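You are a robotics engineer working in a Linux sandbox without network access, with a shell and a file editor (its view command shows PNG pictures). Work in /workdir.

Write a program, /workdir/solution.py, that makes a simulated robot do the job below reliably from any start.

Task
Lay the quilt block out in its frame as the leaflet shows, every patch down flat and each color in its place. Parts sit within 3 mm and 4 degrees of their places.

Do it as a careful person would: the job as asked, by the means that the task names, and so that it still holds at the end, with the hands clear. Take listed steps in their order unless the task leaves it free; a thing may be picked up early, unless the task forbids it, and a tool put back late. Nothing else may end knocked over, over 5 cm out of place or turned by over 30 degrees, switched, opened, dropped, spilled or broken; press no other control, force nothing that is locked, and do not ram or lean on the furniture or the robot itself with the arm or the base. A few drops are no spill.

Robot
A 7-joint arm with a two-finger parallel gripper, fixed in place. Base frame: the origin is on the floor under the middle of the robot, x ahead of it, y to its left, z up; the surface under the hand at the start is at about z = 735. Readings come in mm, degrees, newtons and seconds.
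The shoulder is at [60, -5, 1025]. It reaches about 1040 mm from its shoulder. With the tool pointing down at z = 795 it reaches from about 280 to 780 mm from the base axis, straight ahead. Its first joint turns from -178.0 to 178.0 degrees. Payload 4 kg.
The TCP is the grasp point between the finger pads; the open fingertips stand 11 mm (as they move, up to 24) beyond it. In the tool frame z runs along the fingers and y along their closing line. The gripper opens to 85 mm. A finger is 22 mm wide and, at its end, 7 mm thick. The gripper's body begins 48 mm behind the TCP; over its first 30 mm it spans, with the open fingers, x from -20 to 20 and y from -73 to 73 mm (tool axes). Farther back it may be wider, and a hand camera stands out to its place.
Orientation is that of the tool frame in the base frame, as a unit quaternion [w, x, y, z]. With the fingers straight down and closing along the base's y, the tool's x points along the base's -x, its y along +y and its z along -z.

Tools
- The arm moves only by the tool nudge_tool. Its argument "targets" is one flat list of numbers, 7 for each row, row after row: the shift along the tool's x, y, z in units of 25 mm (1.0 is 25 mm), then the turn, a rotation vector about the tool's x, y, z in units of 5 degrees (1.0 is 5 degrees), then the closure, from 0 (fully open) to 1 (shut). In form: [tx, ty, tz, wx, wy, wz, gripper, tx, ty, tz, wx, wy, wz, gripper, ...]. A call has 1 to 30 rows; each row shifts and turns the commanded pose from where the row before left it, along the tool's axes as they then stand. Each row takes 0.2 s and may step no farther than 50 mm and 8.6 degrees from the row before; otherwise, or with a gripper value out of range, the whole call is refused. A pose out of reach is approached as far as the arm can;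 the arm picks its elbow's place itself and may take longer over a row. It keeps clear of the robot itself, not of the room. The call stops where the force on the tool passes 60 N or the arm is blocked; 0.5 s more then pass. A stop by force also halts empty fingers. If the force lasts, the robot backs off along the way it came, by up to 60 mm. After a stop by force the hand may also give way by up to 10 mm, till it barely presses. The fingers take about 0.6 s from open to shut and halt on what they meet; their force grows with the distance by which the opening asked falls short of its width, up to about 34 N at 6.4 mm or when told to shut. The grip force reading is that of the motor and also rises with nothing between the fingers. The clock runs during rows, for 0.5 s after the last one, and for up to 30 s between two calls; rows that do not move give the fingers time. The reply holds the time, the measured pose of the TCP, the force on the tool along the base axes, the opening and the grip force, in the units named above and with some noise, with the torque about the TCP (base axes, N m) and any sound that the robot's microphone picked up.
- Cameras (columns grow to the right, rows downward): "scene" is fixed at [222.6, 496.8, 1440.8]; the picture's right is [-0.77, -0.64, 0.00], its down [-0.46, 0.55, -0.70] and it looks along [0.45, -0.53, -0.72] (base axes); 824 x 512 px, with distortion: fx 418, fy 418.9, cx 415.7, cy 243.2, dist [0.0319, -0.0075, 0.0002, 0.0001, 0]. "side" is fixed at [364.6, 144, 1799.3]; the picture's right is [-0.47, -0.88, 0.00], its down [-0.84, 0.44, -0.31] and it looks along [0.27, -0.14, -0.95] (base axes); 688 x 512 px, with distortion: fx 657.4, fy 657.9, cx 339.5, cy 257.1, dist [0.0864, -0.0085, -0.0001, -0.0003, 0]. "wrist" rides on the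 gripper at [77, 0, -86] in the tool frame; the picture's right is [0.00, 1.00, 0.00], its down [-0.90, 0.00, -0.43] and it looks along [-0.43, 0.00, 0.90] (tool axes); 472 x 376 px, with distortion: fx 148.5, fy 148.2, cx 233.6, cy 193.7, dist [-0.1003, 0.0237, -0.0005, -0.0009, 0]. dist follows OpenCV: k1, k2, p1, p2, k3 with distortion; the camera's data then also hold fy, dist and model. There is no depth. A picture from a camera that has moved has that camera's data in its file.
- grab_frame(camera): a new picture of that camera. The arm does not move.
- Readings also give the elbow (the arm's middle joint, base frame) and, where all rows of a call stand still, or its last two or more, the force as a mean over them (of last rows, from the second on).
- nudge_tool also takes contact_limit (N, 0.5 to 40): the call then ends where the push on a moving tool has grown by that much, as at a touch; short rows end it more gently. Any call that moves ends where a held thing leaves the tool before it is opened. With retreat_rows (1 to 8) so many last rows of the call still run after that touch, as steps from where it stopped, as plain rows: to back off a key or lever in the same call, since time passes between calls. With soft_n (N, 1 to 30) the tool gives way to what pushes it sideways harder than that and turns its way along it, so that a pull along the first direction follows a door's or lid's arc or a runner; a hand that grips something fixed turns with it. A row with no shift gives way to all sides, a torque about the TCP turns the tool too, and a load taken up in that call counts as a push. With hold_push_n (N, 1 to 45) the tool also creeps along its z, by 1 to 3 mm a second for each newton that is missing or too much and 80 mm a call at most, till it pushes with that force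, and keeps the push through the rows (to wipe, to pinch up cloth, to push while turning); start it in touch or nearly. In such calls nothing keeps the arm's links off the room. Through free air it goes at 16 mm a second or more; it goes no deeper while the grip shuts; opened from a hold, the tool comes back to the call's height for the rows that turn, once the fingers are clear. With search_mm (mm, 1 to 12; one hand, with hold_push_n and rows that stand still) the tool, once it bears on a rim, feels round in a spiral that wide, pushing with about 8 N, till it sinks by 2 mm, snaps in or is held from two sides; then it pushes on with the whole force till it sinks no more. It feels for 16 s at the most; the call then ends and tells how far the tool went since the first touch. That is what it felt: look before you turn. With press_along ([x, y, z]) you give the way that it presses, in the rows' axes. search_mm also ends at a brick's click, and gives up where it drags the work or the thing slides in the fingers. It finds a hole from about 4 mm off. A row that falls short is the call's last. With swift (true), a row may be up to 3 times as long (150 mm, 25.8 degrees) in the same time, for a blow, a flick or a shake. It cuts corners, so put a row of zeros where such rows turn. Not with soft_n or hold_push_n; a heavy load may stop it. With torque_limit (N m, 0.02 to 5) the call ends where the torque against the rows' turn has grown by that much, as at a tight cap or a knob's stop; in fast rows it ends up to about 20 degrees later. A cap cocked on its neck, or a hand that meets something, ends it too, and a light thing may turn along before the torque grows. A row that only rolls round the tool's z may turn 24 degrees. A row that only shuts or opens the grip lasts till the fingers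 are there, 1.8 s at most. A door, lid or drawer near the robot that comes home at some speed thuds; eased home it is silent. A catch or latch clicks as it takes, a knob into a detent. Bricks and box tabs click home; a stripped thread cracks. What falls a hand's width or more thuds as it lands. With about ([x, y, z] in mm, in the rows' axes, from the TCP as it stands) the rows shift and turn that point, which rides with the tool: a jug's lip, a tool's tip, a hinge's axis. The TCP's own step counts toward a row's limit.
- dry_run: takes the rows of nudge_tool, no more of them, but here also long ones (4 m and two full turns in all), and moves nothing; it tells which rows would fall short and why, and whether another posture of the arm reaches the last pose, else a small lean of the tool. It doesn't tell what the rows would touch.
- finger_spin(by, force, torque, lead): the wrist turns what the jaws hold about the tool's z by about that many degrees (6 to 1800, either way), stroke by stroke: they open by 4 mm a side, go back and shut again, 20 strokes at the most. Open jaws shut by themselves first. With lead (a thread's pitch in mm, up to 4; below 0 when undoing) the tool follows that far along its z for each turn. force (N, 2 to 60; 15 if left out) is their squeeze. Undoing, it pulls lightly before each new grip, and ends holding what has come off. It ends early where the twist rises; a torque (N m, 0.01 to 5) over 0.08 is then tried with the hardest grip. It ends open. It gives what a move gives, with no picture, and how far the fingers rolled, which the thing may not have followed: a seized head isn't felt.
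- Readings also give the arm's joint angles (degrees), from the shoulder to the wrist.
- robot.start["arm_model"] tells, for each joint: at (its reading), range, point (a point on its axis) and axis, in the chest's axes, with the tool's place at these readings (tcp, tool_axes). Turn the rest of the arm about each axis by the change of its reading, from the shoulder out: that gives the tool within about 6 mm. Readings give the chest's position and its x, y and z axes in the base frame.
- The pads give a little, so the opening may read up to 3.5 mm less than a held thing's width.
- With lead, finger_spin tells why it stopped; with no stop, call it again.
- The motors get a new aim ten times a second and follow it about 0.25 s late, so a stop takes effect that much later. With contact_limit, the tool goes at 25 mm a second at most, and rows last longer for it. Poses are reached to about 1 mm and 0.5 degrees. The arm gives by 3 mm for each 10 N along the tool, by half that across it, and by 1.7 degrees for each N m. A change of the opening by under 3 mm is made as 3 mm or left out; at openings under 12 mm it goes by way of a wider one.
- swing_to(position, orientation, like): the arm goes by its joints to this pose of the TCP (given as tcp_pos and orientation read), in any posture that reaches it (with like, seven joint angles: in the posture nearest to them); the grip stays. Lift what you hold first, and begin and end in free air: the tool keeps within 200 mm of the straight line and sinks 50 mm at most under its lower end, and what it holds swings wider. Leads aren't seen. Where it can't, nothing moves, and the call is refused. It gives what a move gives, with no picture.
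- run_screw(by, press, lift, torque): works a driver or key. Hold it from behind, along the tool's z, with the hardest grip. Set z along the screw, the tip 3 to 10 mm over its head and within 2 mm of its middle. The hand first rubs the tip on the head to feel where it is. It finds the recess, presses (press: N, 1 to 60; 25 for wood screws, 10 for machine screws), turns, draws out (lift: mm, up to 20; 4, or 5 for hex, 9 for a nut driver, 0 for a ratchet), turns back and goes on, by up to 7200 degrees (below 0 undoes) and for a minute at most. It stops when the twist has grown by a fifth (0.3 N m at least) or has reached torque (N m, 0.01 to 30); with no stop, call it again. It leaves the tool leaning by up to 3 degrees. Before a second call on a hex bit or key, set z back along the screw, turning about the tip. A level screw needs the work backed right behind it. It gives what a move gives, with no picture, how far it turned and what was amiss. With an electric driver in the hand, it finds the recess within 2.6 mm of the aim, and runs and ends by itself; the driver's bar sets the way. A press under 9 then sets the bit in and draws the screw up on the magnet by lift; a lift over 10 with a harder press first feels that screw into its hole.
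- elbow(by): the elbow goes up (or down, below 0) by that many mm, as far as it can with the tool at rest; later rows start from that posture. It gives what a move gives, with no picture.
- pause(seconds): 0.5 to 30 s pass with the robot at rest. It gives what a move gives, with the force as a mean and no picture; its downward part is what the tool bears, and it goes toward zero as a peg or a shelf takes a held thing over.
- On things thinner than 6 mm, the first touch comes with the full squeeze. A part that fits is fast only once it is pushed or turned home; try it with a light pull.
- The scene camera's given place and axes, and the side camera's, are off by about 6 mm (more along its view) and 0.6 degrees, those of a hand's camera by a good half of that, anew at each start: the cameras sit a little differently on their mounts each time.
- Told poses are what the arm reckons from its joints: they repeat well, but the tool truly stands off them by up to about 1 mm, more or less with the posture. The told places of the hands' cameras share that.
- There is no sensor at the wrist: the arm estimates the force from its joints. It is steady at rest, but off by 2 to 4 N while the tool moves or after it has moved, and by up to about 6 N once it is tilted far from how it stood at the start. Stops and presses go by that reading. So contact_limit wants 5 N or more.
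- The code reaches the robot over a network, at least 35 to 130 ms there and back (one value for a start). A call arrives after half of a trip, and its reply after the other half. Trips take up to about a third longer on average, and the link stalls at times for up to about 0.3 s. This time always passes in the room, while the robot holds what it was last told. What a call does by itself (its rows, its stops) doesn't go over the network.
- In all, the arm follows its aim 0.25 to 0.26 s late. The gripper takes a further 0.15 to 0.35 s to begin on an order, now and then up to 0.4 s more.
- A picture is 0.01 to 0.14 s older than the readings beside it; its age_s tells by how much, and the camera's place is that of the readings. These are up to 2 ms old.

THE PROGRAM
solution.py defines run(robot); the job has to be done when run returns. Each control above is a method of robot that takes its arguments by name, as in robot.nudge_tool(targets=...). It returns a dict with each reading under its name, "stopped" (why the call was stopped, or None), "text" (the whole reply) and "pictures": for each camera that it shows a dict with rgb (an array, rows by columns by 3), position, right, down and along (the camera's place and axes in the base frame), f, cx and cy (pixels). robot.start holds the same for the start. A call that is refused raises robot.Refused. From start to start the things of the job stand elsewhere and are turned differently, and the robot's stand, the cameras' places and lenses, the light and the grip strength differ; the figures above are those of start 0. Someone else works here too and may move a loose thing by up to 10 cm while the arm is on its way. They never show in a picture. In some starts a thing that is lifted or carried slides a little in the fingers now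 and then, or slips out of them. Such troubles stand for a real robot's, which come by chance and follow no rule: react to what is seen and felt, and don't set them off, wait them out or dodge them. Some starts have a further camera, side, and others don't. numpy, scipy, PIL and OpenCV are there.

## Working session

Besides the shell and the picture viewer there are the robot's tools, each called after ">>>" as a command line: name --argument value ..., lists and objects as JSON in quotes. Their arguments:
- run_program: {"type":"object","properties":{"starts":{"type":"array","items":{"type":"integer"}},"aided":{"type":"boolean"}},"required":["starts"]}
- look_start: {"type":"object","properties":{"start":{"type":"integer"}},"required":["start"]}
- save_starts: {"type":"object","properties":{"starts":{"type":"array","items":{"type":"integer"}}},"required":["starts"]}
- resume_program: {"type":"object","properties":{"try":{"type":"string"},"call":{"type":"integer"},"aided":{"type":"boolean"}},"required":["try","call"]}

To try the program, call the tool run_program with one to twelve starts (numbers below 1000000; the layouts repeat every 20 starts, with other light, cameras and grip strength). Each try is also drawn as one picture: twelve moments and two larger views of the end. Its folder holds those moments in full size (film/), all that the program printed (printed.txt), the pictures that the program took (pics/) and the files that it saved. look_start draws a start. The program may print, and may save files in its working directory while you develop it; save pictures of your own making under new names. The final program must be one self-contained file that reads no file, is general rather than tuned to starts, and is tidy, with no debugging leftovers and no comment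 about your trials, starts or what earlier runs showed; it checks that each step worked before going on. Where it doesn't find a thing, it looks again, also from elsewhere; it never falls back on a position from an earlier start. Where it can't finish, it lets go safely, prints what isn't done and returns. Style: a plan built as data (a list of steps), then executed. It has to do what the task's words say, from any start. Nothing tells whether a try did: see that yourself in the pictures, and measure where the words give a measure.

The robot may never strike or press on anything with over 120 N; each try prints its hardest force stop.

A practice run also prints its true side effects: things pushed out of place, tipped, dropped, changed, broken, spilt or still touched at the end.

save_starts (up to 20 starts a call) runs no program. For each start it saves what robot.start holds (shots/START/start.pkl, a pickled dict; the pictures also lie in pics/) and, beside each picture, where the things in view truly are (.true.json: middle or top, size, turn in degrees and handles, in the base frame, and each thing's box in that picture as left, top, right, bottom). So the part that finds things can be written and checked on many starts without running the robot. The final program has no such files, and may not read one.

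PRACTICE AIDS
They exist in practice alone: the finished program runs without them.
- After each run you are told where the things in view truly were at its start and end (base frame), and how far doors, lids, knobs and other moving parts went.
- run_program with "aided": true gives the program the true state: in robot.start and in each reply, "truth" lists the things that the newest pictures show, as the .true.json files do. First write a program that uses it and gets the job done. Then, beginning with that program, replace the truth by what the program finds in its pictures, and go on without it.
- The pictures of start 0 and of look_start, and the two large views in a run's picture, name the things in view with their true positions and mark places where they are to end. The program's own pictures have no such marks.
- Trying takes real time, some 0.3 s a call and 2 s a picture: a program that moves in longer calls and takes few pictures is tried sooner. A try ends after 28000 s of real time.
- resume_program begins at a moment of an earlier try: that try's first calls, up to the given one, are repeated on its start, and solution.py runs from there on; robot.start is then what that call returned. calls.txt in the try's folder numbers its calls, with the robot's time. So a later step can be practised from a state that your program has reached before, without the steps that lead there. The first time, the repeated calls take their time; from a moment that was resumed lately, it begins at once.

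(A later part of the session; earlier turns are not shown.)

```bash
cd /workdir; cat dev/p5_job.py dev/hook.py dev/lib.py dev/plot.py
```

```text
# ---------------------------------------------------------------- the job

Slot = namedtuple("Slot", "name kind quarter")
Step = namedtuple("Step", "action arguments")
CORNERS, SIDES = ("far left", "near left", "near right", "far right"), ("far", "left", "near", "right")

LEAFLET = [                                             # its steps 2 to 6; its top is the far side
    ("corner square", CORNERS, ("teal", "pink", "teal", "pink")),
    ("arch", SIDES, ("navy",) * 4),
    ("curve", SIDES, ("cream",) * 4),
    ("triangle", CORNERS, ("pink", "teal", "pink", "teal")),
    ("large square", ("middle",), ("yellow",)),
]
STAGES = [[Slot(f"{place} {colour} {shape}", Kind(shape, colour), quarter)
           for quarter, (place, colour) in enumerate(zip(places, colours))] for shape, places, colours in LEAFLET]
SLOTS = [slot for stage in STAGES for slot in stage]
SPREAD = {"corner square": 0.7, "arch": 0.7, "curve": 0.9, "triangle": 0.85, "large square": 0.0}
TOLERANCE, TURN_TOLERANCE = 3.0, 4.0
LOOK_HEIGHT = 168.0                                     # of the camera over the mat
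LYING = (6, 6, 0.3, 0.1, 0.1, 6)                        # how far a fit may leave its prior
LOOSE = (6, 6, 6, 5, 5, 6)


def place_of(slot, spread=0.0):
    """A patch's pose in the frame; spread moves it outward, into the play along the rim."""
    shape = SHAPES[slot.kind.shape]
    return pose(yaw=90 * slot.quarter) @ pose(*(shape.knob + spread * shape.outward), THICK)


def goal_of(slot):
    return place_of(slot, SPREAD[slot.kind.shape])


def offset(shape, T, ref):
    """The level distance and the turn between two poses of a patch."""
    return np.linalg.norm(T[:2, 3] - ref[:2, 3]), abs(wrap(yaw_of(T) - yaw_of(ref), shape.period))


def around(point, half):
    return point[0] - half, point[0] + half, point[1] - half, point[1] + half


class Job:
    def __init__(self, robot):
        self.robot, self.arm = robot, Arm(robot)
        self.tool_in_camera = np.linalg.inv(camera_pose(robot.start["pictures"]["wrist"])) @ self.arm.pose
        self.mount, self.balance = np.zeros(9), np.ones(3)
        self.frame = pose(z=TABLE + 23)                 # the middle of its floor
        self.loose = []                                 # (kind, pose) of patches still to lay
        self.laid = {}                                  # slot: pose in the frame

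    # ---- looking

    @property
    def mat(self):
        return self.frame[2, 3] - FLOOR

    def look(self):
        picture = self.robot.grab_frame(camera="wrist")["pictures"]["wrist"]
        return View(picture, self.tool_in_camera, self.arm.width, self.mount, self.balance)

    def look_down(self, point, height=LOOK_HEIGHT):
        """A picture from straight above the point, or from as near to that as the arm reaches."""
        camera = np.linalg.inv(self.tool_in_camera)[:3, 3]
        bearing = self.arm.bearing(np.asarray(point, float))
        tool = tool_pose(point[0], point[1], self.mat + height, bearing + 180) @ pose(-camera[0], 0, -camera[2])
        while self.arm.overreach(tool) > 0 and tool[0, 3] > 350:
            tool = tool @ pose(x=-5)
        self.travel(tool)
        return self.look()

    def travel(self, target):
        """Goes to the target over the tops of all knobs."""
        here, safe = self.arm.aim, self.mat + THICK + TIP_GAP + FINGER_REACH + CRUISE
        rise = [raised(here, safe - here[2, 3])] if here[2, 3] < safe - 8 else []
        self.arm.move(*rise, target)

    def patches_laid(self):
        return [(SHAPES[slot.kind.shape], self.frame @ T) for slot, T in self.laid.items()]

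    def obstacles(self, but):
        """The rim and all knobs but the one at that pose, as rows of x, y, z and radius."""
        knobs = [T for _, T in self.loose + self.patches_laid() if T is not but]
        rows = [[*apply(T, np.array([0, 0, z])), KNOB_RADIUS] for T in knobs for z in (9.0, KNOB_HEIGHT)]
        rim = apply(self.frame, RIM_EDGE[:, ::4].reshape(-1, 3))
        return np.array(rows + [[*point, 0.0] for point in rim])

    # ---- the frame

    def search_frame(self):
        """Looks over the work area from ever new places until the frame is seen."""
        for point in [(640, 0), (640, 250), (640, -250), (480, 0), (480, 300), (480, -300), (760, 0)]:
            view = self.look_down(point, 320)
            view.image *= np.float32(grey_balance(view, TopView(view, self.mat, WORK_AREA, 10).points))
            found, score = find_frame(view, self.frame[2, 3] + np.arange(-45, 46, 15))
            if score > 0.45:
                fit = fit_frame(view, found, (10, 10, 15, 0.2, 0.2, 5), (6, 4, 2), self.patches_laid())
                if fit.count > 25:
                    return fit.pose
        raise Setback("the frame is not to be seen")

    def find_and_calibrate(self):
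        self.arm.fingers(READY_OPENING)
        self.frame = self.search_frame()
        x, y, z = self.frame[:3, 3]
        views = []
        for height, turn in ((130, 0), (60, 100), (45, 30), (60, -40), (50, -110)):
            self.travel(tool_pose(x, y, z + height, self.arm.bearing(self.frame[:3, 3]) + 180 + turn))
            views.append(self.look())
        beside = apply(self.frame, RIM_EDGE * [1.1, 1.1, 0] - [0, 0, FLOOR])
        self.balance = self.balance * grey_balance(views[0], beside)
        mount, frame, share = calibrate(views, self.frame)
        if share < 0.6:
            raise Setback("the frame's seams are not clear in the pictures")
        self.mount, self.frame = mount, frame
        print('calibrated', mount.round(3), frame[:3, 3].round(2), difference(frame, pose())[3:].round(2), share)  # DEV

    def feel_floor(self):
        """Touches the frame's floor: its height is the one thing that the camera cannot settle."""
        x, y, z = self.frame[:3, 3]
        above = tool_pose(x, y, z + FINGER_REACH + 12, self.arm.bearing(self.frame[:3, 3]) + 180)
        self.arm.fingers(2 * KNOB_RADIUS + 1)
        self.arm.move(raised(above, 25), above)
        touched = self.arm.feel(raised(above, -22), 1.5)
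        change = self.arm.pose[2, 3] - FINGER_REACH - z
        self.arm.move(raised(above, 30))
        self.arm.fingers(READY_OPENING)
        if not touched or abs(change) > 8:
            raise Setback("the frame's floor is not where it was seen")
        self.frame = raised(self.frame, change)
        self.mount[:3] -= change * self.tool_in_camera[:3, 2]
        print('floor', change, self.frame[2, 3], self.mount[:3])  # DEV

    def track_frame(self, view, held=()):
        """The frame's pose as this view has it, which takes out the arm's error there."""
        patches = self.patches_laid() + list(held)
        fit = fit_frame(view, self.frame, (0.6, 0.6, 0.4, 0.1, 0.1, 0.3), (4, 2), patches)
        print('    frame', difference(fit.pose, self.frame).round(2), round(fit.share, 2), fit.count)  # DEV
        if fit.share < 0.55 or fit.count < 12:
            raise FrameMoved("the frame is not where it was")
        change = difference(fit.pose, self.frame)
        self.frame = shifted(self.frame, change[:3] * [1, 1, 0], change[3:] * [0, 0, 1])
        return fit.pose

    # ---- the patches

    def spot(self, view, kind, area, z):
        """(quality, pose) of the patches of that kind that the view shows in the area."""
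        found = []
        for score, T in find_patches(view, kind, z, area)[:8]:
            fit = fit_patch([view], SHAPES[kind.shape], T, LYING, (4, 2))
            knob = knob_likeness(view, fit.pose)
            print('      spot', kind, round(float(score), 2), fit.pose[:3, 3].round(), round(yaw_of(fit.pose)), round(fit.share, 2), fit.count, round(knob, 2))  # DEV
            if fit.share > 0.5 and fit.count >= 7 and (knob > 0.2 or score > 0.6):
                found.append((min(score, 1.0) + fit.share + 0.3 * knob, fit.pose))
        return sorted(found, key=lambda item: -item[0])

    def survey(self):
        """Finds the patches that are still to be laid, looking from more places while any is missing."""
        wanted = [slot.kind for slot in SLOTS if slot not in self.laid]
        middle, seen = self.frame[:2, 3], []
        spots = [(15, 290), (15, 0), (15, -290), (-130, -330), (-130, 0), (-130, 330), (110, 400), (110, -400)]
        for count, spot in enumerate(spots, 1):
            view = self.look_down(middle + spot, 260)
            for kind in set(wanted):
                seen += [(quality, kind, T) for quality, T in self.spot(view, kind, around(view.eye, 260), self.mat + THICK)]
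            self.loose = []
            for _, kind, T in sorted(seen, key=lambda item: -item[0]):
                taken = [other for _, other in self.loose + self.patches_laid()]
                if (all(np.linalg.norm(T[:2, 3] - other[:2, 3]) > 20 for other in taken)
                        and sum(k == kind for k, _ in self.loose) < wanted.count(kind)):
                    self.loose.append((kind, T))
            if count >= 3 and len(self.loose) == len(wanted):
                break
        for k, T in sorted(self.loose, key=lambda i: i[0]): print('  loose', k, T[:3, 3].round(1), round(yaw_of(T), 1))  # DEV

    def choose(self, slot):
        """The loose patch for this slot that also leaves the easiest moves for its like."""
        shape = SHAPES[slot.kind.shape]
        patches = [T for kind, T in self.loose if kind == slot.kind]
        slots = [s for s in SLOTS if s.kind == slot.kind and s not in self.laid]
        if not patches:
            raise Setback("no such patch is to be seen")
        costs = np.array([[plan_grasp(self.arm, shape, T, self.frame @ goal_of(s), self.obstacles(T)).cost
                           for T in patches] for s in slots])
        costs[slots.index(slot)] -= 1000
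        rows, columns = linear_sum_assignment(costs)
        return patches[columns[list(rows).index(slots.index(slot))]]

    def pick(self, slot, rough):
        """Takes the patch near that pose by its knob. Gives its pose in the hand and its goal."""
        shape, obstacles = SHAPES[slot.kind.shape], self.obstacles(rough)
        above = self.look_down(rough[:2, 3])
        found = [T for _, T in self.spot(above, slot.kind, around(rough[:2, 3], 90), rough[2, 3])
                 if offset(shape, T, rough)[0] < 15]
        if not found:
            raise Setback("the patch is no longer where it was")
        grasp = plan_grasp(self.arm, shape, found[0], self.frame @ goal_of(slot), obstacles)
        self.travel(raised(found[0] @ np.linalg.inv(grasp.grip), CRUISE))
        beside = self.look()
        fit = fit_patch([above, beside], shape, found[0], LOOSE, (3, 2))
        lying = fit_patch([above, beside], shape, found[0], LYING, (3, 2))
        print('  pick', grasp.cost.round(1), grasp.spin, 'lean', round(tilt_of(grasp.grip)), 'twist', self.arm.twist(self.arm.aim).round(), 'at', lying.pose[:3, 3].round(2), round(lying.share, 2), 'free', difference(fit.pose, lying.pose).round(2), round(fit.share, 2))  # DEV
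        if lying.share < 0.6:
            raise Setback("the patch has moved")
        tool = lying.pose @ np.linalg.inv(grasp.grip)
        self.arm.move(raised(tool, 24))
        if self.arm.feel(tool, 4.0):
            raise Setback("the fingers met something on their way down")
        self.arm.fingers(0)
        print('  width', self.arm.width, difference(self.arm.pose, tool).round(2))  # DEV
        if not self.arm.holds_knob():
            raise Setback("the fingers did not find the knob")
        self.loose = [(kind, T) for kind, T in self.loose if T is not rough]
        grip = np.linalg.inv(self.arm.pose) @ lying.pose
        grip[1, 3] = 0.0
        self.track_held(self.look(), shape, grip)  # DEV
        return grip, goal_of(slot) @ pose(yaw=grasp.spin)

    def track_held(self, view, shape, grip):
        """The patch's pose in the hand as the view shows it."""
        prior, heading = view.tool @ grip, heading_of(view.tool)
        free = fit_patch([view], shape, prior, (3, 1, 3, 1, 4, 4), (5, 3, 2), heading=heading)
        firm = fit_patch([view], shape, prior, (2, 1, 0.3, 0.2, 0.3, 3), (3, 2), heading=heading, start=free.pose)
        ax = np.kron(np.eye(2), pose(yaw=-heading)[:3, :3])  # DEV
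        print('    held firm', (ax @ difference(firm.pose, prior)).round(2), round(firm.share, 2), firm.count, 'free', (ax @ difference(free.pose, prior)).round(2), round(free.share, 2))  # DEV
        return np.linalg.inv(view.tool) @ firm.pose

    def put(self, slot, grip, goal):
        """Lowers the held patch into free room, slides it to its goal and lets go."""
        shape = SHAPES[slot.kind.shape]
        room = Room([(SHAPES[s.kind.shape], T) for s, T in self.laid.items()])
        entry = room.entry(shape, goal_of(slot)) @ np.linalg.inv(goal_of(slot)) @ goal
        self.travel(raised(self.frame @ entry @ np.linalg.inv(grip), CRUISE - FLOOR))
        view = self.look()
        grip = self.track_held(view, shape, grip)
        frame = self.track_frame(view, [(shape, view.tool @ grip)])
        for _ in range(3):
            tool = frame @ entry @ np.linalg.inv(grip)
            self.arm.move(raised(tool, 10), step=12)
            touched = self.arm.feel(raised(tool, -3), 1.5)
            view = self.look()
            frame = self.track_frame(view, [(shape, view.tool @ grip)])
            grip = self.track_held(view, shape, grip)
            here = np.linalg.inv(frame) @ view.tool @ grip
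            print('  touch', touched, 'entry', (entry - goal)[:2, 3].round(2), room.clearance(shape, entry).round(2), 'off', difference(here, entry).round(2), room.clearance(shape, here).round(2))  # DEV
            if here[2, 3] < THICK + 2:
                break
            self.arm.move(raised(self.arm.aim, 6))
        else:
            raise Setback("the patch does not go down")
        for turn in range(3):
            flat = frame @ pose(here[0, 3], here[1, 3], THICK, yaw_of(here))
            here = np.linalg.inv(frame) @ fit_patch([view], shape, flat, LYING, (3, 2)).pose
            distance, angle = offset(shape, here, goal)
            print('  slide', difference(here, goal).round(2))  # DEV
            if turn == 2 or (distance < 0.55 and angle < 0.5):
                break
            flat = pose(here[0, 3], here[1, 3], 0, yaw_of(here))
            tool = frame @ pose(goal[0, 3], goal[1, 3], 0, yaw_of(goal)) @ np.linalg.inv(frame @ flat) @ view.tool
            self.arm.move(raised(self.arm.aim, 1.0), raised(tool, 1.0), raised(tool, 0.2), step=1.5)
            view = self.look()
            frame = self.track_frame(view, [(shape, frame @ goal)])
            here = goal
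        self.arm.fingers(READY_OPENING - 3)
        self.arm.move(raised(self.arm.aim, CRUISE - FLOOR), step=15)
        self.arm.fingers(READY_OPENING)
        self.laid[slot] = here

    def check(self, slot):
        shape = SHAPES[slot.kind.shape]
        views = [self.look()]
        views.append(self.look_down(apply(self.frame, self.laid[slot][:3, 3])))
        frame = self.track_frame(views[-1])
        others = self.patches_laid()[:-1]
        fit = fit_patch(views[-1:], shape, frame @ self.laid[slot], LYING, (4, 2), others)
        free = fit_patch(views, shape, fit.pose, LOOSE, (3, 2), others)
        here = np.linalg.inv(frame) @ fit.pose
        print('  check', difference(here, self.laid[slot]).round(2), round(fit.share, 2), 'free', difference(free.pose, fit.pose).round(2), round(free.share, 2), 'OFF', np.round(offset(shape, here, place_of(slot)), 2))  # DEV
        self.laid[slot] = here

    def lay(self, slot):
        print(slot.name)  # DEV
        self.put(slot, *self.pick(slot, self.choose(slot)))
        self.check(slot)

    def clear(self):
        self.look_down(self.frame[:2, 3], 220)


class FrameMoved(Setback):
    """The frame was not seen at its last known pose."""


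def make_plan():
    plan = [Step("find_and_calibrate", ()), Step("feel_floor", ()), Step("survey", ())]
    for stage in STAGES:
        plan += [Step("lay", (slot,)) for slot in stage]
    return plan + [Step("clear", ())]


def run(robot):
    job = Job(robot)
    for step in make_plan():
        for attempt in range(3):
            try:
                getattr(job, step.action)(*step.arguments)
                break
            except Setback as setback:
                print('SETBACK', setback)
                job.arm.fingers(READY_OPENING)
                job.survey()


# DEV hook
import pickle as _pk, time as _tm
np.set_printoptions(suppress=True, linewidth=220, precision=2)
_LOG = []
_look = Job.look
def _look2(self):
    import sys
    v = _look(self)
    f = sys._getframe(1); names = []
    while f and len(names) < 4: names.append(f.f_code.co_name); f = f.f_back
    _LOG.append(dict(pic=v.picture, width=self.arm.width, mount=self.mount.copy(), balance=self.balance.copy(), tic=self.tool_in_camera, frame=self.frame.copy(), laid={s.name: T for s, T in self.laid.items()}, who=names))
    print('    [pic %d]' % (len(_LOG) - 1))
    return v
Job.look = _look2
_FITS = []
_fit_patch = fit_patch
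def fit_patch(views, shape, prior, sigma, reaches, others=(), **options):
    import sys
    fit = _fit_patch(views, shape, prior, sigma, reaches, others, **options)
    ids = [[i for i, e in enumerate(_LOG) if e['pic'] is v.picture][0] for v in views]
    _FITS.append(dict(ids=ids, shape=shape.name, prior=prior, sigma=sigma, reaches=reaches, others=[(s.name, T) for s, T in others], options=options, fit=tuple(fit), who=sys._getframe(1).f_code.co_name))
    return fit
_send = Arm.send
def _send2(self, poses, **options):
    r = _send(self, poses, **options)
    if r: print('    stopped:', r[:200], self.pose[:3, 3], self.width)
    return r
Arm.send = _send2
_run = run
def run(robot):
    t = _tm.process_time()
    try: _run(robot)
    finally:
        _pk.dump(dict(log=_LOG, fits=_FITS), open('log.pkl', 'wb')); print('cpu', _tm.process_time() - t)
import pickle,json,glob,os,sys,time
D=os.path.dirname(os.path.abspath(__file__))
for f in sorted(glob.glob(D+'/p[0-9]_*.py')): exec(compile(open(f).read(),f,'exec'))
from plot import plot,grid
np.set_printoptions(suppress=True,linewidth=200,precision=2)
TIC=None
def tool_in_cam():
    T=np.eye(4); a=np.array([-.4305,0,.9026]); T[:3,:3]=np.array([[0,1,0],np.cross(a,[0,1,0]),a]).T; T[:3,3]=[76.8,0,-86.2]; return np.linalg.inv(T)
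def draw(view,items,marks=(),k=3,box=None):
    im=cv2.resize(np.clip(view.image[:,:,::-1]*1.3,0,255).astype(np.uint8),None,fx=k,fy=k,interpolation=cv2.INTER_CUBIC)
    f=lambda uv:(((uv+.5)*k-.5)*16).astype(np.int32)
    for sh,T in items:
        cv2.polylines(im,[f(view.project(apply(T,at_height(sh.outline,0))))],True,(0,255,0),1,cv2.LINE_AA,4)
        a=np.linspace(0,6.283,24); cv2.polylines(im,[f(view.project(apply(T,at_height(np.c_[np.cos(a),np.sin(a)]*KNOB_RADIUS,KNOB_HEIGHT))))],True,(0,255,0),1,cv2.LINE_AA,4)
    for m in marks:
        for t in m.targets: cv2.circle(im,tuple(int(v) for v in f(t)),28,(0,0,255),-1,cv2.LINE_AA,4)
    if box: im=im[box[1]*k:box[3]*k,box[0]*k:box[2]*k]
    return im
import numpy as np, cv2
def plot(x,ys,title='',w=460,h=330,step=2,yr=(0,220)):
    im=np.full((h,w,3),255,np.uint8); X=lambda v:(v-x[0])/(x[-1]-x[0])*(w-1); Y=lambda v:h-15-(v-yr[0])/(yr[1]-yr[0])*(h-30)
    for t in np.arange(np.ceil(x[0]/step)*step,x[-1],step):
        cv2.line(im,(int(X(t)),0),(int(X(t)),h),(215,215,215)); cv2.putText(im,'%g'%t,(int(X(t))-8,h-3),0,.3,(0,0,0))
    for y,c in zip(ys,[(0,0,255),(0,160,0),(255,0,0),(0,0,0),(0,160,200)]):
        cv2.polylines(im,[(np.c_[X(x),Y(y)]*16).astype(np.int32)],False,c,1,cv2.LINE_AA,4)
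    cv2.putText(im,title,(5,14),0,.45,(0,0,0)); cv2.rectangle(im,(0,0),(w-1,h-1),0); return im
def grid(ims,cols,out=None):
    ims=list(ims)
    while len(ims)%cols: ims.append(ims[0]*0)
    g=np.vstack([np.hstack(ims[i:i+cols]) for i in range(0,len(ims),cols)])
    if out: cv2.imwrite(out,g)
    return g
```

>>> run_program --starts '[0]'

```text
start 0: the program ran to its end; ended at 1607 s after 836 calls; force stops 0; side effects: none; picture: runs/004_start0/film.png
truly, at the start (base frame, mm): block frame middle [630.0, 0.0, 754.0], turned -90.0 degrees; large square patch middle [742.0, -360.0, 755.0], turned -86.0 degrees; triangle patch middle [656.0, 316.0, 755.0], turned 2.0 degrees; cream curve patch middle [596.0, 215.0, 755.0], turned -92.0 degrees; navy arch patch middle [745.0, 215.0, 755.0], turned -88.0 degrees; corner square patch middle [750.0, 335.0, 755.0], turned -85.0 degrees; triangle patch middle [535.0, -339.0, 755.0], turned -2.0 degrees; cream curve patch middle [531.0, 215.0, 755.0], turned -87.0 degrees; navy arch patch middle [670.0, 216.0, 755.0], turned -93.0 degrees; corner square patch middle [640.0, -325.0, 755.0], turned -94.0 degrees; triangle patch middle [536.0, 340.0, 755.0], turned -93.0 degrees; cream curve patch middle [596.0, -215.0, 755.0], turned -88.0 degrees; navy arch patch middle [745.0, -214.0, 755.0], turned -92.0 degrees; corner square patch middle [680.0, 395.0, 755.0], turned -96.0 degrees; triangle patch middle [534.0, -390.0, 755.0], turned -178.0 degrees; cream curve patch middle [531.0, -215.0, 755.0], turned -93.0 degrees
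truly, at the end (base frame, mm): block frame middle [629.0, -2.0, 754.0], turned -90.0 degrees; large square patch middle [630.0, -5.0, 776.0], turned -47.0 degrees; triangle patch middle [602.0, 28.0, 769.0], turned 90.0 degrees; cream curve patch middle [561.0, -2.0, 769.0], turned 90.0 degrees; navy arch patch middle [709.0, -2.0, 769.0], turned -89.0 degrees; corner square patch middle [549.0, 77.0, 769.0], turned -90.0 degrees; triangle patch middle [658.0, 28.0, 769.0], turned 0.0 degrees; cream curve patch middle [634.0, -70.0, 769.0], turned -176.0 degrees; navy arch patch middle [670.0, 216.0, 755.0], turned -93.0 degrees; corner square patch middle [550.0, -81.0, 769.0], turned -92.0 degrees; triangle patch middle [657.0, -31.0, 772.0], turned -94.0 degrees; cream curve patch middle [596.0, -215.0, 755.0], turned -88.0 degrees; navy arch patch middle [629.0, 78.0, 769.0], turned 0.0 degrees; corner square patch middle [710.0, -82.0, 769.0], turned -180.0 degrees; triangle patch middle [606.0, -29.0, 769.0], turned 178.0 degrees; cream curve patch middle [531.0, -215.0, 755.0], turned -93.0 degrees
. -73. 748.] -102 0.36 5 0.0
      spot Kind(shape='arch', colour='navy') 0.74 [642. -78. 748.] -90 0.71 17 0.2
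      spot Kind(shape='triangle', colour='pink') 0.62 [722. -71. 748.] 180 0.8 8 0.25
      spot Kind(shape='curve', colour='cream') 0.38 [ 686. -105.  748.] -92 0.56 10 0.0
      spot Kind(shape='curve', colour='cream') 0.3 [ 551. -103.  748.] -91 0.53 10 0.0
      spot Kind(shape='curve', colour='cream') 0.28 [ 591. -103.  748.] -90 0.61 11 0.0
      spot Kind(shape='curve', colour='cream') 0.26 [ 595. -216.  749.] 2 1.0 18 0.0
      spot Kind(shape='curve', colour='cream') 0.25 [ 530. -215.  749.] -3 1.0 20 0.02
    [pic 360]
      spot Kind(shape='triangle', colour='teal') 0.74 [597.  38. 748.] 90 0.71 12 0.39
      spot Kind(shape='triangle', colour='teal') 0.62 [547. -83. 748.] 87 0.53 8 0.5
      spot Kind(shape='large square', colour='yellow') 0.72 [635.  -6. 748.] -2 0.87 13 1.0
      spot Kind(shape='arch', colour='navy') 0.69 [ 634. -101.  748.] -91 0.71 10 0.73
      spot Kind(shape='arch', colour='navy') 0.62 [634.  90. 748.] 90 0.79 11 1.0
      spot Kind(shape='arch', colour='navy') 0.37 [582.  73. 748.] 120 0.29 7 0.0
      spot Kind(shape='arch', colour='navy') 0.26 [ 576. -132.  748.] -26 0.21 5 0.0
      spot Kind(shape='triangle', colour='pink') 0.8 [596. -45. 748.] 177 0.47 8 0.0
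      spot Kind(shape='triangle', colour='pink') 0.67 [547.  76. 748.] -179 0.67 10 0.0
      spot Kind(shape='curve', colour='cream') 0.5 [595. 113. 748.] -90 0.56 9 0.03
      spot Kind(shape='curve', colour='cream') 0.49 [520.  64. 748.] 0 0.67 14 0.18
      spot Kind(shape='curve', colour='cream') 0.26 [ 593. -217.  749.] 1 1.0 19 0.13
      spot Kind(shape='curve', colour='cream') 0.25 [ 568. -121.  748.] 90 0.5 9 0.21
  loose Kind(shape='arch', colour='navy') [633.9  90.1 748.4] 90.1
  loose Kind(shape='arch', colour='navy') [ 634.  -100.6  748.5] -90.8
  loose Kind(shape='arch', colour='navy') [633.4 -80.  748.4] -90.3
  loose Kind(shape='arch', colour='navy') [722.4  -4.4 748.4] -0.8
  loose Kind(shape='curve', colour='cream') [ 618.9 -119.7  748.4] 90.1
  loose Kind(shape='curve', colour='cream') [ 667.7 -119.8  748.4] 89.8
  loose Kind(shape='curve', colour='cream') [742.9  52.2 748.4] 179.7
  loose Kind(shape='large square', colour='yellow') [635.2  -6.3 748.4] -2.4
  loose Kind(shape='triangle', colour='pink') [584.7 -46.5 748.4] 178.2
  loose Kind(shape='triangle', colour='teal') [668.1 -48.  748.3] -91.9
    [pic 361]
cpu 432.925012498
```

```bash
cd /workdir; grep -v "spot Kind" runs/004_start0/printed.txt | head -230
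```

```text
    [pic 0]
    [pic 1]
    [pic 2]
    [pic 3]
    [pic 4]
    [pic 5]
calibrated [ 0.83 -1.38 -0.63  0.25 -0.01 -0.03  0.   -0.67 -0.23] [629.44  -0.25 761.13] [-0.05  0.15 -0.41] 0.9858356940509915
    stopped: stopped in row 13: the force on the tool changed by as much as was asked; the commanded pose now lies on the row's line, as far along as the tool got [629.5  -1.1 781.4] 13.7
floor -3.728288699497739 757.4 [ 0.84 -2.98  2.74]
    [pic 6]
    [pic 7]
    [pic 8]
    [pic 9]
    [pic 10]
    [pic 11]
    [pic 12]
    [pic 13]
  loose Kind(shape='arch', colour='navy') [ 753.8 -216.5  748.4] -2.3
  loose Kind(shape='arch', colour='navy') [753.4 213.2 748.4] 1.4
  loose Kind(shape='arch', colour='navy') [678.6 214.1 748.4] -3.4
  loose Kind(shape='corner square', colour='pink') [748.5 334.1 748.5] 4.4
  loose Kind(shape='corner square', colour='pink') [679.1 394.2 748.5] 83.4
  loose Kind(shape='corner square', colour='teal') [ 638.3 -325.2  748.5] -4.9
  loose Kind(shape='corner square', colour='teal') [ 632.4 -395.4  748.4] 3.1
  loose Kind(shape='curve', colour='cream') [ 527.7 -216.4  748.5] -3.5
  loose Kind(shape='curve', colour='cream') [ 592.6 -216.8  748.6] 1.6
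  loose Kind(shape='curve', colour='cream') [596.1 213.2 748.6] -2.9
  loose Kind(shape='curve', colour='cream') [ 702.1 -117.9  748.4] 89.5
  loose Kind(shape='large square', colour='yellow') [ 739.8 -360.8  748.8] 48.8
  loose Kind(shape='triangle', colour='pink') [ 543.6 -330.8  748.4] -2.2
  loose Kind(shape='triangle', colour='pink') [ 522.9 -400.1  748.5] -178.6
  loose Kind(shape='triangle', colour='teal') [664.4 322.6 748.4] 1.7
  loose Kind(shape='triangle', colour='teal') [544.7 328.8 748.5] -93.4
far left teal corner square
    [pic 14]
    [pic 15]
  pick 0.2 0 lean 0 twist 12.0 at [ 634.07 -395.06  749.07] 1.0 free [ 0.14 -0.16  0.55  0.7   1.45  0.06] 1.0
  width 12.6 [-0.28 -0.03 -0.37  0.11 -0.04  0.  ]
    [pic 16]
    held firm [-1.41  0.3  -0.01 -0.01 -0.02 -0.43] 1.0 5 free [-1.07  0.31 -0.21 -0.18 -2.01 -0.72] 1.0
    [pic 17]
    held firm [-0.65 -0.15 -0.01 -0.   -0.01  0.09] 1.0 5 free [-0.49 -0.08 -0.28 -0.09 -1.43 -0.1 ] 1.0
    frame [-0.48  0.61  0.19  0.07 -0.03 -0.08] 1.0 77
    stopped: stopped in row 9: the force on the tool changed by as much as was asked; the commanded pose now lies on the row's line, as far along as the tool got [706.4  76.4 790.3] 12.6
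    [pic 18]
    frame [ 0.08  0.06  0.15  0.08 -0.03 -0.04] 1.0 54
    held firm [-1.03 -0.83 -0.02  0.01  0.    0.92] 1.0 5 free [-0.77 -0.8  -0.87  0.16  0.86  0.95] 1.0
  touch True entry [-2.75 -2.75] 3.6 off [ 1.51 -0.25  0.86 -0.03  0.12  0.98] 1.6
  slide [-1.51 -2.88 -0.   -0.   -0.    0.86]
    [pic 19]
    frame [-0.11  0.13  0.01  0.08 -0.03  0.03] 1.0 55
  slide [-1.2  -0.5  -0.   -0.   -0.   -0.56]
    [pic 20]
    frame [-0.06  0.08  0.08  0.06 -0.03 -0.04] 0.98 52
  slide [-1.1  -0.67 -0.    0.    0.   -0.35]
    [pic 21]
    [pic 22]
    frame [ 0.38 -0.55  0.43  0.14  0.01 -0.03] 0.94 118
  check [ 0.21  0.73  0.02  0.   -0.   -1.01] 0.75 free [-0.19 -0.9  -1.03  4.3  -2.71  0.09] 0.8 OFF [0.78 1.36]
near left pink corner square
    [pic 23]
    [pic 24]
  pick 1.9 270 lean 12 twist -32.0 at [749.33 334.08 749.02] 1.0 free [ 0.07  0.07  0.37 -1.89  1.21 -0.09] 0.95
  width 11.8 [ 0.48  0.2  -0.14  0.09  0.27  0.09]
    [pic 25]
    held firm [-1.17  0.15  0.09 -0.01  0.01  1.05] 1.0 5 free [-1.74  0.19  1.99 -0.08  0.46  1.13] 1.0
    [pic 26]
    held firm [-0.96 -0.21 -0.09  0.01 -0.02 -0.64] 1.0 5 free [-0.74 -0.23 -0.82  0.03 -0.33 -0.65] 1.0
    frame [-0.26 -0.43 -0.04  0.07  0.04  0.08] 0.98 174
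    stopped: stopped in row 10: the force on the tool changed by as much as was asked; the commanded pose now lies on the row's line, as far along as the tool got [549.   77.7 792.7] 11.8
    [pic 27]
    frame [-0.16 -0.37 -0.06  0.1  -0.1   0.06] 0.99 142
    held firm [-0.06  0.12  0.   -0.   -0.    0.65] 1.0 5 free [-0.07  0.13  0.02 -0.01 -0.01  0.68] 1.0
  touch True entry [ 3.   -2.75] 3.6 off [-0.32  0.29  0.97  0.07  0.27  0.72] 3.0
  slide [ 2.45 -2.39  0.06  0.   -0.    0.82]
    [pic 28]
    frame [-0.09  0.11 -0.28  0.1  -0.12  0.01] 0.99 143
  slide [ 0.16 -1.1   0.   -0.    0.    5.42]
    [pic 29]
    frame [-0.11  0.18 -0.31  0.12 -0.09  0.02] 0.98 145
  slide [-1.54 -0.51  0.   -0.    0.    0.44]
    [pic 30]
    [pic 31]
    frame [-0.22 -0.51 -0.04  0.08 -0.03 -0.02] 0.9 96
  check [ 2.34  0.08 -0.05 -0.   -0.   -0.15] 0.92 free [ 0.08 -0.92  2.35 12.62  3.38  0.13] 0.85 OFF [0.29 0.28]
near right teal corner square
    [pic 32]
    [pic 33]
  pick 0.1 180 lean 0 twist 0.0 at [ 638.93 -325.34  748.91] 0.96 free [-0.06 -0.07  0.72 -1.61 -0.17  0.22] 0.91
  width 12.6 [-0.13 -0.06  0.39 -0.28 -0.17  0.19]
    [pic 34]
    held firm [-1.62  0.45 -0.01  0.   -0.    0.29] 1.0 5 free [-1.56  0.48 -0.25 -0.01  0.17  0.32] 1.0
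    [pic 35]
    held firm [-0.3  -0.39 -0.01  0.    0.   -0.12] 1.0 5 free [-0.19 -0.35 -0.36  0.08  0.39  0.02] 1.0
    frame [ 1.14 -0.01 -0.02  0.04 -0.16 -0.05] 0.94 133
    [pic 36]
    frame [ 0.03  0.02 -0.08  0.02 -0.26 -0.04] 0.94 103
    held firm [-0.55 -0.13 -0.01  0.   -0.   -0.03] 1.0 5 free [-0.41 -0.13 -0.28  0.02 -0.09 -0.06] 0.8
  touch False entry [3.   2.75] 3.6 off [ 0.22 -0.43  0.47 -0.11  0.1  -0.15] 3.0
  slide [ 3.04  2.39  0.   -0.    0.   -0.24]
    [pic 37]
    frame [-0.52 -0.47  0.2  -0.02 -0.17 -0.08] 0.98 108
  slide [ 0.69 -0.73 -0.    0.    0.    0.05]
    [pic 38]
    frame [-0.35 -0.26  0.17 -0.03 -0.15 -0.07] 0.97 106
  slide [-0.08 -0.31 -0.   -0.    0.   -0.48]
    [pic 39]
    [pic 40]
    frame [-0.4  -0.51  0.18 -0.03 -0.04  0.15] 0.97 96
  check [ 0.64  1.43 -0.14 -0.   -0.    0.19] 1.0 free [ 0.25 -0.06 -0.35  3.91  3.19  0.35] 0.86 OFF [0.45 0.29]
far right pink corner square
    [pic 41]
    [pic 42]
  pick 1.4 90 lean 8 twist -54.0 at [679.47 394.03 749.24] 1.0 free [ 0.07 -0.02  1.02 -1.58  0.87 -0.05] 1.0
  width 11.8 [-0.17  0.02 -0.51 -0.1   0.2  -0.1 ]
    [pic 43]
    held firm [-0.64  0.12 -0.    0.   -0.   -0.99] 1.0 4 free [-0.62  0.12 -0.05  0.01  0.01 -1.03] 1.0
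    [pic 44]
    held firm [-0.3  -0.09 -0.   -0.   -0.    0.21] 1.0 4 free [-0.25 -0.07 -0.15  0.   -0.1   0.19] 1.0
    frame [ 0.96  1.36  0.03 -0.09 -0.15  0.07] 1.0 53
    [pic 45]
    frame [ 0.16  0.22  0.02 -0.06 -0.11 -0.06] 0.98 40
    held firm [ 1.82  0.32  0.02  0.    0.01 -1.11] 1.0 4 free [ 1.58  0.21  0.75  0.01  0.54 -1.11] 1.0
  touch False entry [-2.75  3.  ] 3.6 off [ 0.05  1.77  0.9  -0.03  0.11 -0.94] 3.0
  slide [-2.72  5.08  0.    0.    0.   -1.07]
    [pic 46]
    frame [-0.21 -0.03 -0.26  0.02 -0.1  -0.06] 1.0 38
  slide [-1.48  0.47 -0.   -0.   -0.    0.14]
    [pic 47]
    frame [ 0.04 -0.01 -0.15  0.01 -0.14 -0.01] 1.0 39
  slide [-1.35  0.4   0.   -0.    0.   -0.02]
    [pic 48]
    [pic 49]
    frame [-0.2  -0.7   0.18 -0.18 -0.13  0.01] 0.85 102
  check [ 0.56  0.36 -0.13  0.   -0.    0.31] 0.92 free [ 0.12  0.03 -1.45  0.   -0.07 -0.19] 0.9 OFF [0.11 0.29]
far navy arch
    [pic 50]
    [pic 51]
  pick 0.7 0 lean 4 twist -16.0 at [754.46 213.89 748.3 ] 0.72 free [-0.27  0.98 -0.42 -2.57  2.66  0.5 ] 0.76
  width 12.6 [ 0.23  0.23 -0.13 -0.02  0.22 -0.24]
    [pic 52]
    held firm [-0.26 -0.1   0.23 -0.01 -0.02  0.19] 1.0 10 free [-0.37 -0.    0.42 -0.17 -0.52  0.14] 1.0
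    [pic 53]
    held firm [ 0.51 -0.24 -0.09 -0.    0.01 -0.01] 1.0 10 free [ 0.54 -0.21 -0.15 -0.06  0.31 -0.04] 1.0
    frame [ 0.    0.61 -0.12  0.03  0.02  0.12] 1.0 12
    stopped: stopped in row 10: the force on the tool changed by as much as was asked; the commanded pose now lies on the row's line, as far along as the tool got [717.1  -1.4 790.2] 12.6
    [pic 54]
    frame [ 0.    0.11 -0.02  0.01  0.    0.05] 1.0 7
SETBACK the frame is not where it was
    [pic 55]
    [pic 56]
    [pic 57]
    [pic 58]
    [pic 59]
    [pic 60]
    [pic 61]
    [pic 62]
  loose Kind(shape='arch', colour='navy') [ 752.  -216.6  748.5] -2.4
  loose Kind(shape='arch', colour='navy') [721.3  -6.9 748.4] -2.0
  loose Kind(shape='arch', colour='navy') [678.  212.8 748.5] -3.5
  loose Kind(shape='curve', colour='cream') [ 527.6 -216.8  748.5] -3.7
  loose Kind(shape='curve', colour='cream') [530.8 214.4 748.6] 2.5
  loose Kind(shape='curve', colour='cream') [596.  214.2 748.6] -2.5
  loose Kind(shape='curve', colour='cream') [517.6 -54.8 748.4] -0.9
  loose Kind(shape='large square', colour='yellow') [ 740.  -361.   748.6] 48.6
  loose Kind(shape='triangle', colour='pink') [ 543.4 -330.9  748.4] -2.4
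  loose Kind(shape='triangle', colour='pink') [ 523.  -400.3  748.5] -178.2
  loose Kind(shape='triangle', colour='teal') [664.2 322.8 748.4] 1.9
  loose Kind(shape='triangle', colour='teal') [545.  329.8 748.4] -92.7
far navy arch
    [pic 63]
    [pic 64]
  pick 0.0 0 lean 0 twist -0.0 at [717.23  -1.04 748.5 ] 0.3 free [-0.2  -0.18  4.33 -0.45 -3.08 -0.09] 0.34
SETBACK the patch has moved
    [pic 65]
    [pic 66]
    [pic 67]
    [pic 68]
    [pic 69]
    [pic 70]
    [pic 71]
    [pic 72]
  loose Kind(shape='arch', colour='navy') [ 679.1 -217.4  748.5] 2.5
  loose Kind(shape='arch', colour='navy') [ 752.  -216.3  748.5] -2.4
  loose Kind(shape='arch', colour='navy') [721.6  -3.4 748.5] -1.3
  loose Kind(shape='curve', colour='cream') [ 528.1 -216.4  748.5] -3.5
  loose Kind(shape='curve', colour='cream') [ 593.1 -216.1  748.5] 2.1
  loose Kind(shape='curve', colour='cream') [ 699.1 -118.6  748.4] 89.2
  loose Kind(shape='curve', colour='cream') [596.6 213.6 748.6] -2.9
  loose Kind(shape='large square', colour='yellow') [ 739.8 -360.8  748.7] 48.6
  loose Kind(shape='triangle', colour='pink') [ 543.6 -330.6  748.4] -2.4
  loose Kind(shape='triangle', colour='pink') [ 523.1 -400.3  748.5] -178.4
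  loose Kind(shape='triangle', colour='teal') [664.4 322.6 748.5] 1.7
  loose Kind(shape='triangle', colour='teal') [544.6 329.  748.4] -93.1
far navy arch
    [pic 73]
    [pic 74]
  pick 0.0 0 lean 0 twist -0.0 at [717.06  -1.46 748.63] 0.34 free [-0.16 -1.46 -0.89 -3.46 -1.49 -0.37] 0.36
SETBACK the patch has moved
    [pic 75]
    [pic 76]
    [pic 77]
    [pic 78]
    [pic 79]
    [pic 80]
    [pic 81]
    [pic 82]
  loose Kind(shape='arch', colour='navy') [ 753.6 -216.8  748.5] -2.4
  loose Kind(shape='arch', colour='navy') [721.8  -2.7 748.5] -1.2
  loose Kind(shape='curve', colour='cream') [ 527.8 -216.   748.5] -3.5
  loose Kind(shape='curve', colour='cream') [531.1 214.3 748.6] 2.4
  loose Kind(shape='curve', colour='cream') [596.4 214.3 748.6] -2.5
  loose Kind(shape='curve', colour='cream') [ 592.8 -216.8  748.6] 1.6
  loose Kind(shape='large square', colour='yellow') [ 739.7 -360.8  748.6] 48.7
  loose Kind(shape='triangle', colour='pink') [ 543.5 -330.6  748.4] -2.1
  loose Kind(shape='triangle', colour='pink') [ 523.1 -400.1  748.5] -178.6
  loose Kind(shape='triangle', colour='teal') [545.1 329.  748.4] -93.1
  loose Kind(shape='triangle', colour='teal') [664.8 322.7 748.5] 2.0
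left navy arch
    [pic 83]
    [pic 84]
  pick 0.9 0 lean 4 twist 15.0 at [ 754.25 -215.61  748.26] 0.79 free [ 0.04  0.3  -0.43 -0.81  2.59 -0.01] 0.82
  width 12.6 [ 0.24 -0.44  0.11 -0.13 -0.13 -0.14]
    [pic 85]
    held firm [ 1.16 -0.22  0.13 -0.03 -0.02  2.01] 0.9 9 free [ 1.27 -0.03  0.24 -0.5  -1.39  1.75] 0.8
    [pic 86]
    held firm [-0.06  0.04  0.05 -0.01 -0.02  0.15] 0.9 9 free [-0.07  0.12  0.09 -0.02 -1.14  0.13] 0.9
    frame [-0.92  0.    0.1   0.01  0.04  0.22] 1.0 12
    stopped: stopped in row 10: the force on the tool changed by as much as was asked; the commanded pose now lies on the row's line, as far along as the tool got [628.5  87.6 790.7] 12.6
    [pic 87]
```

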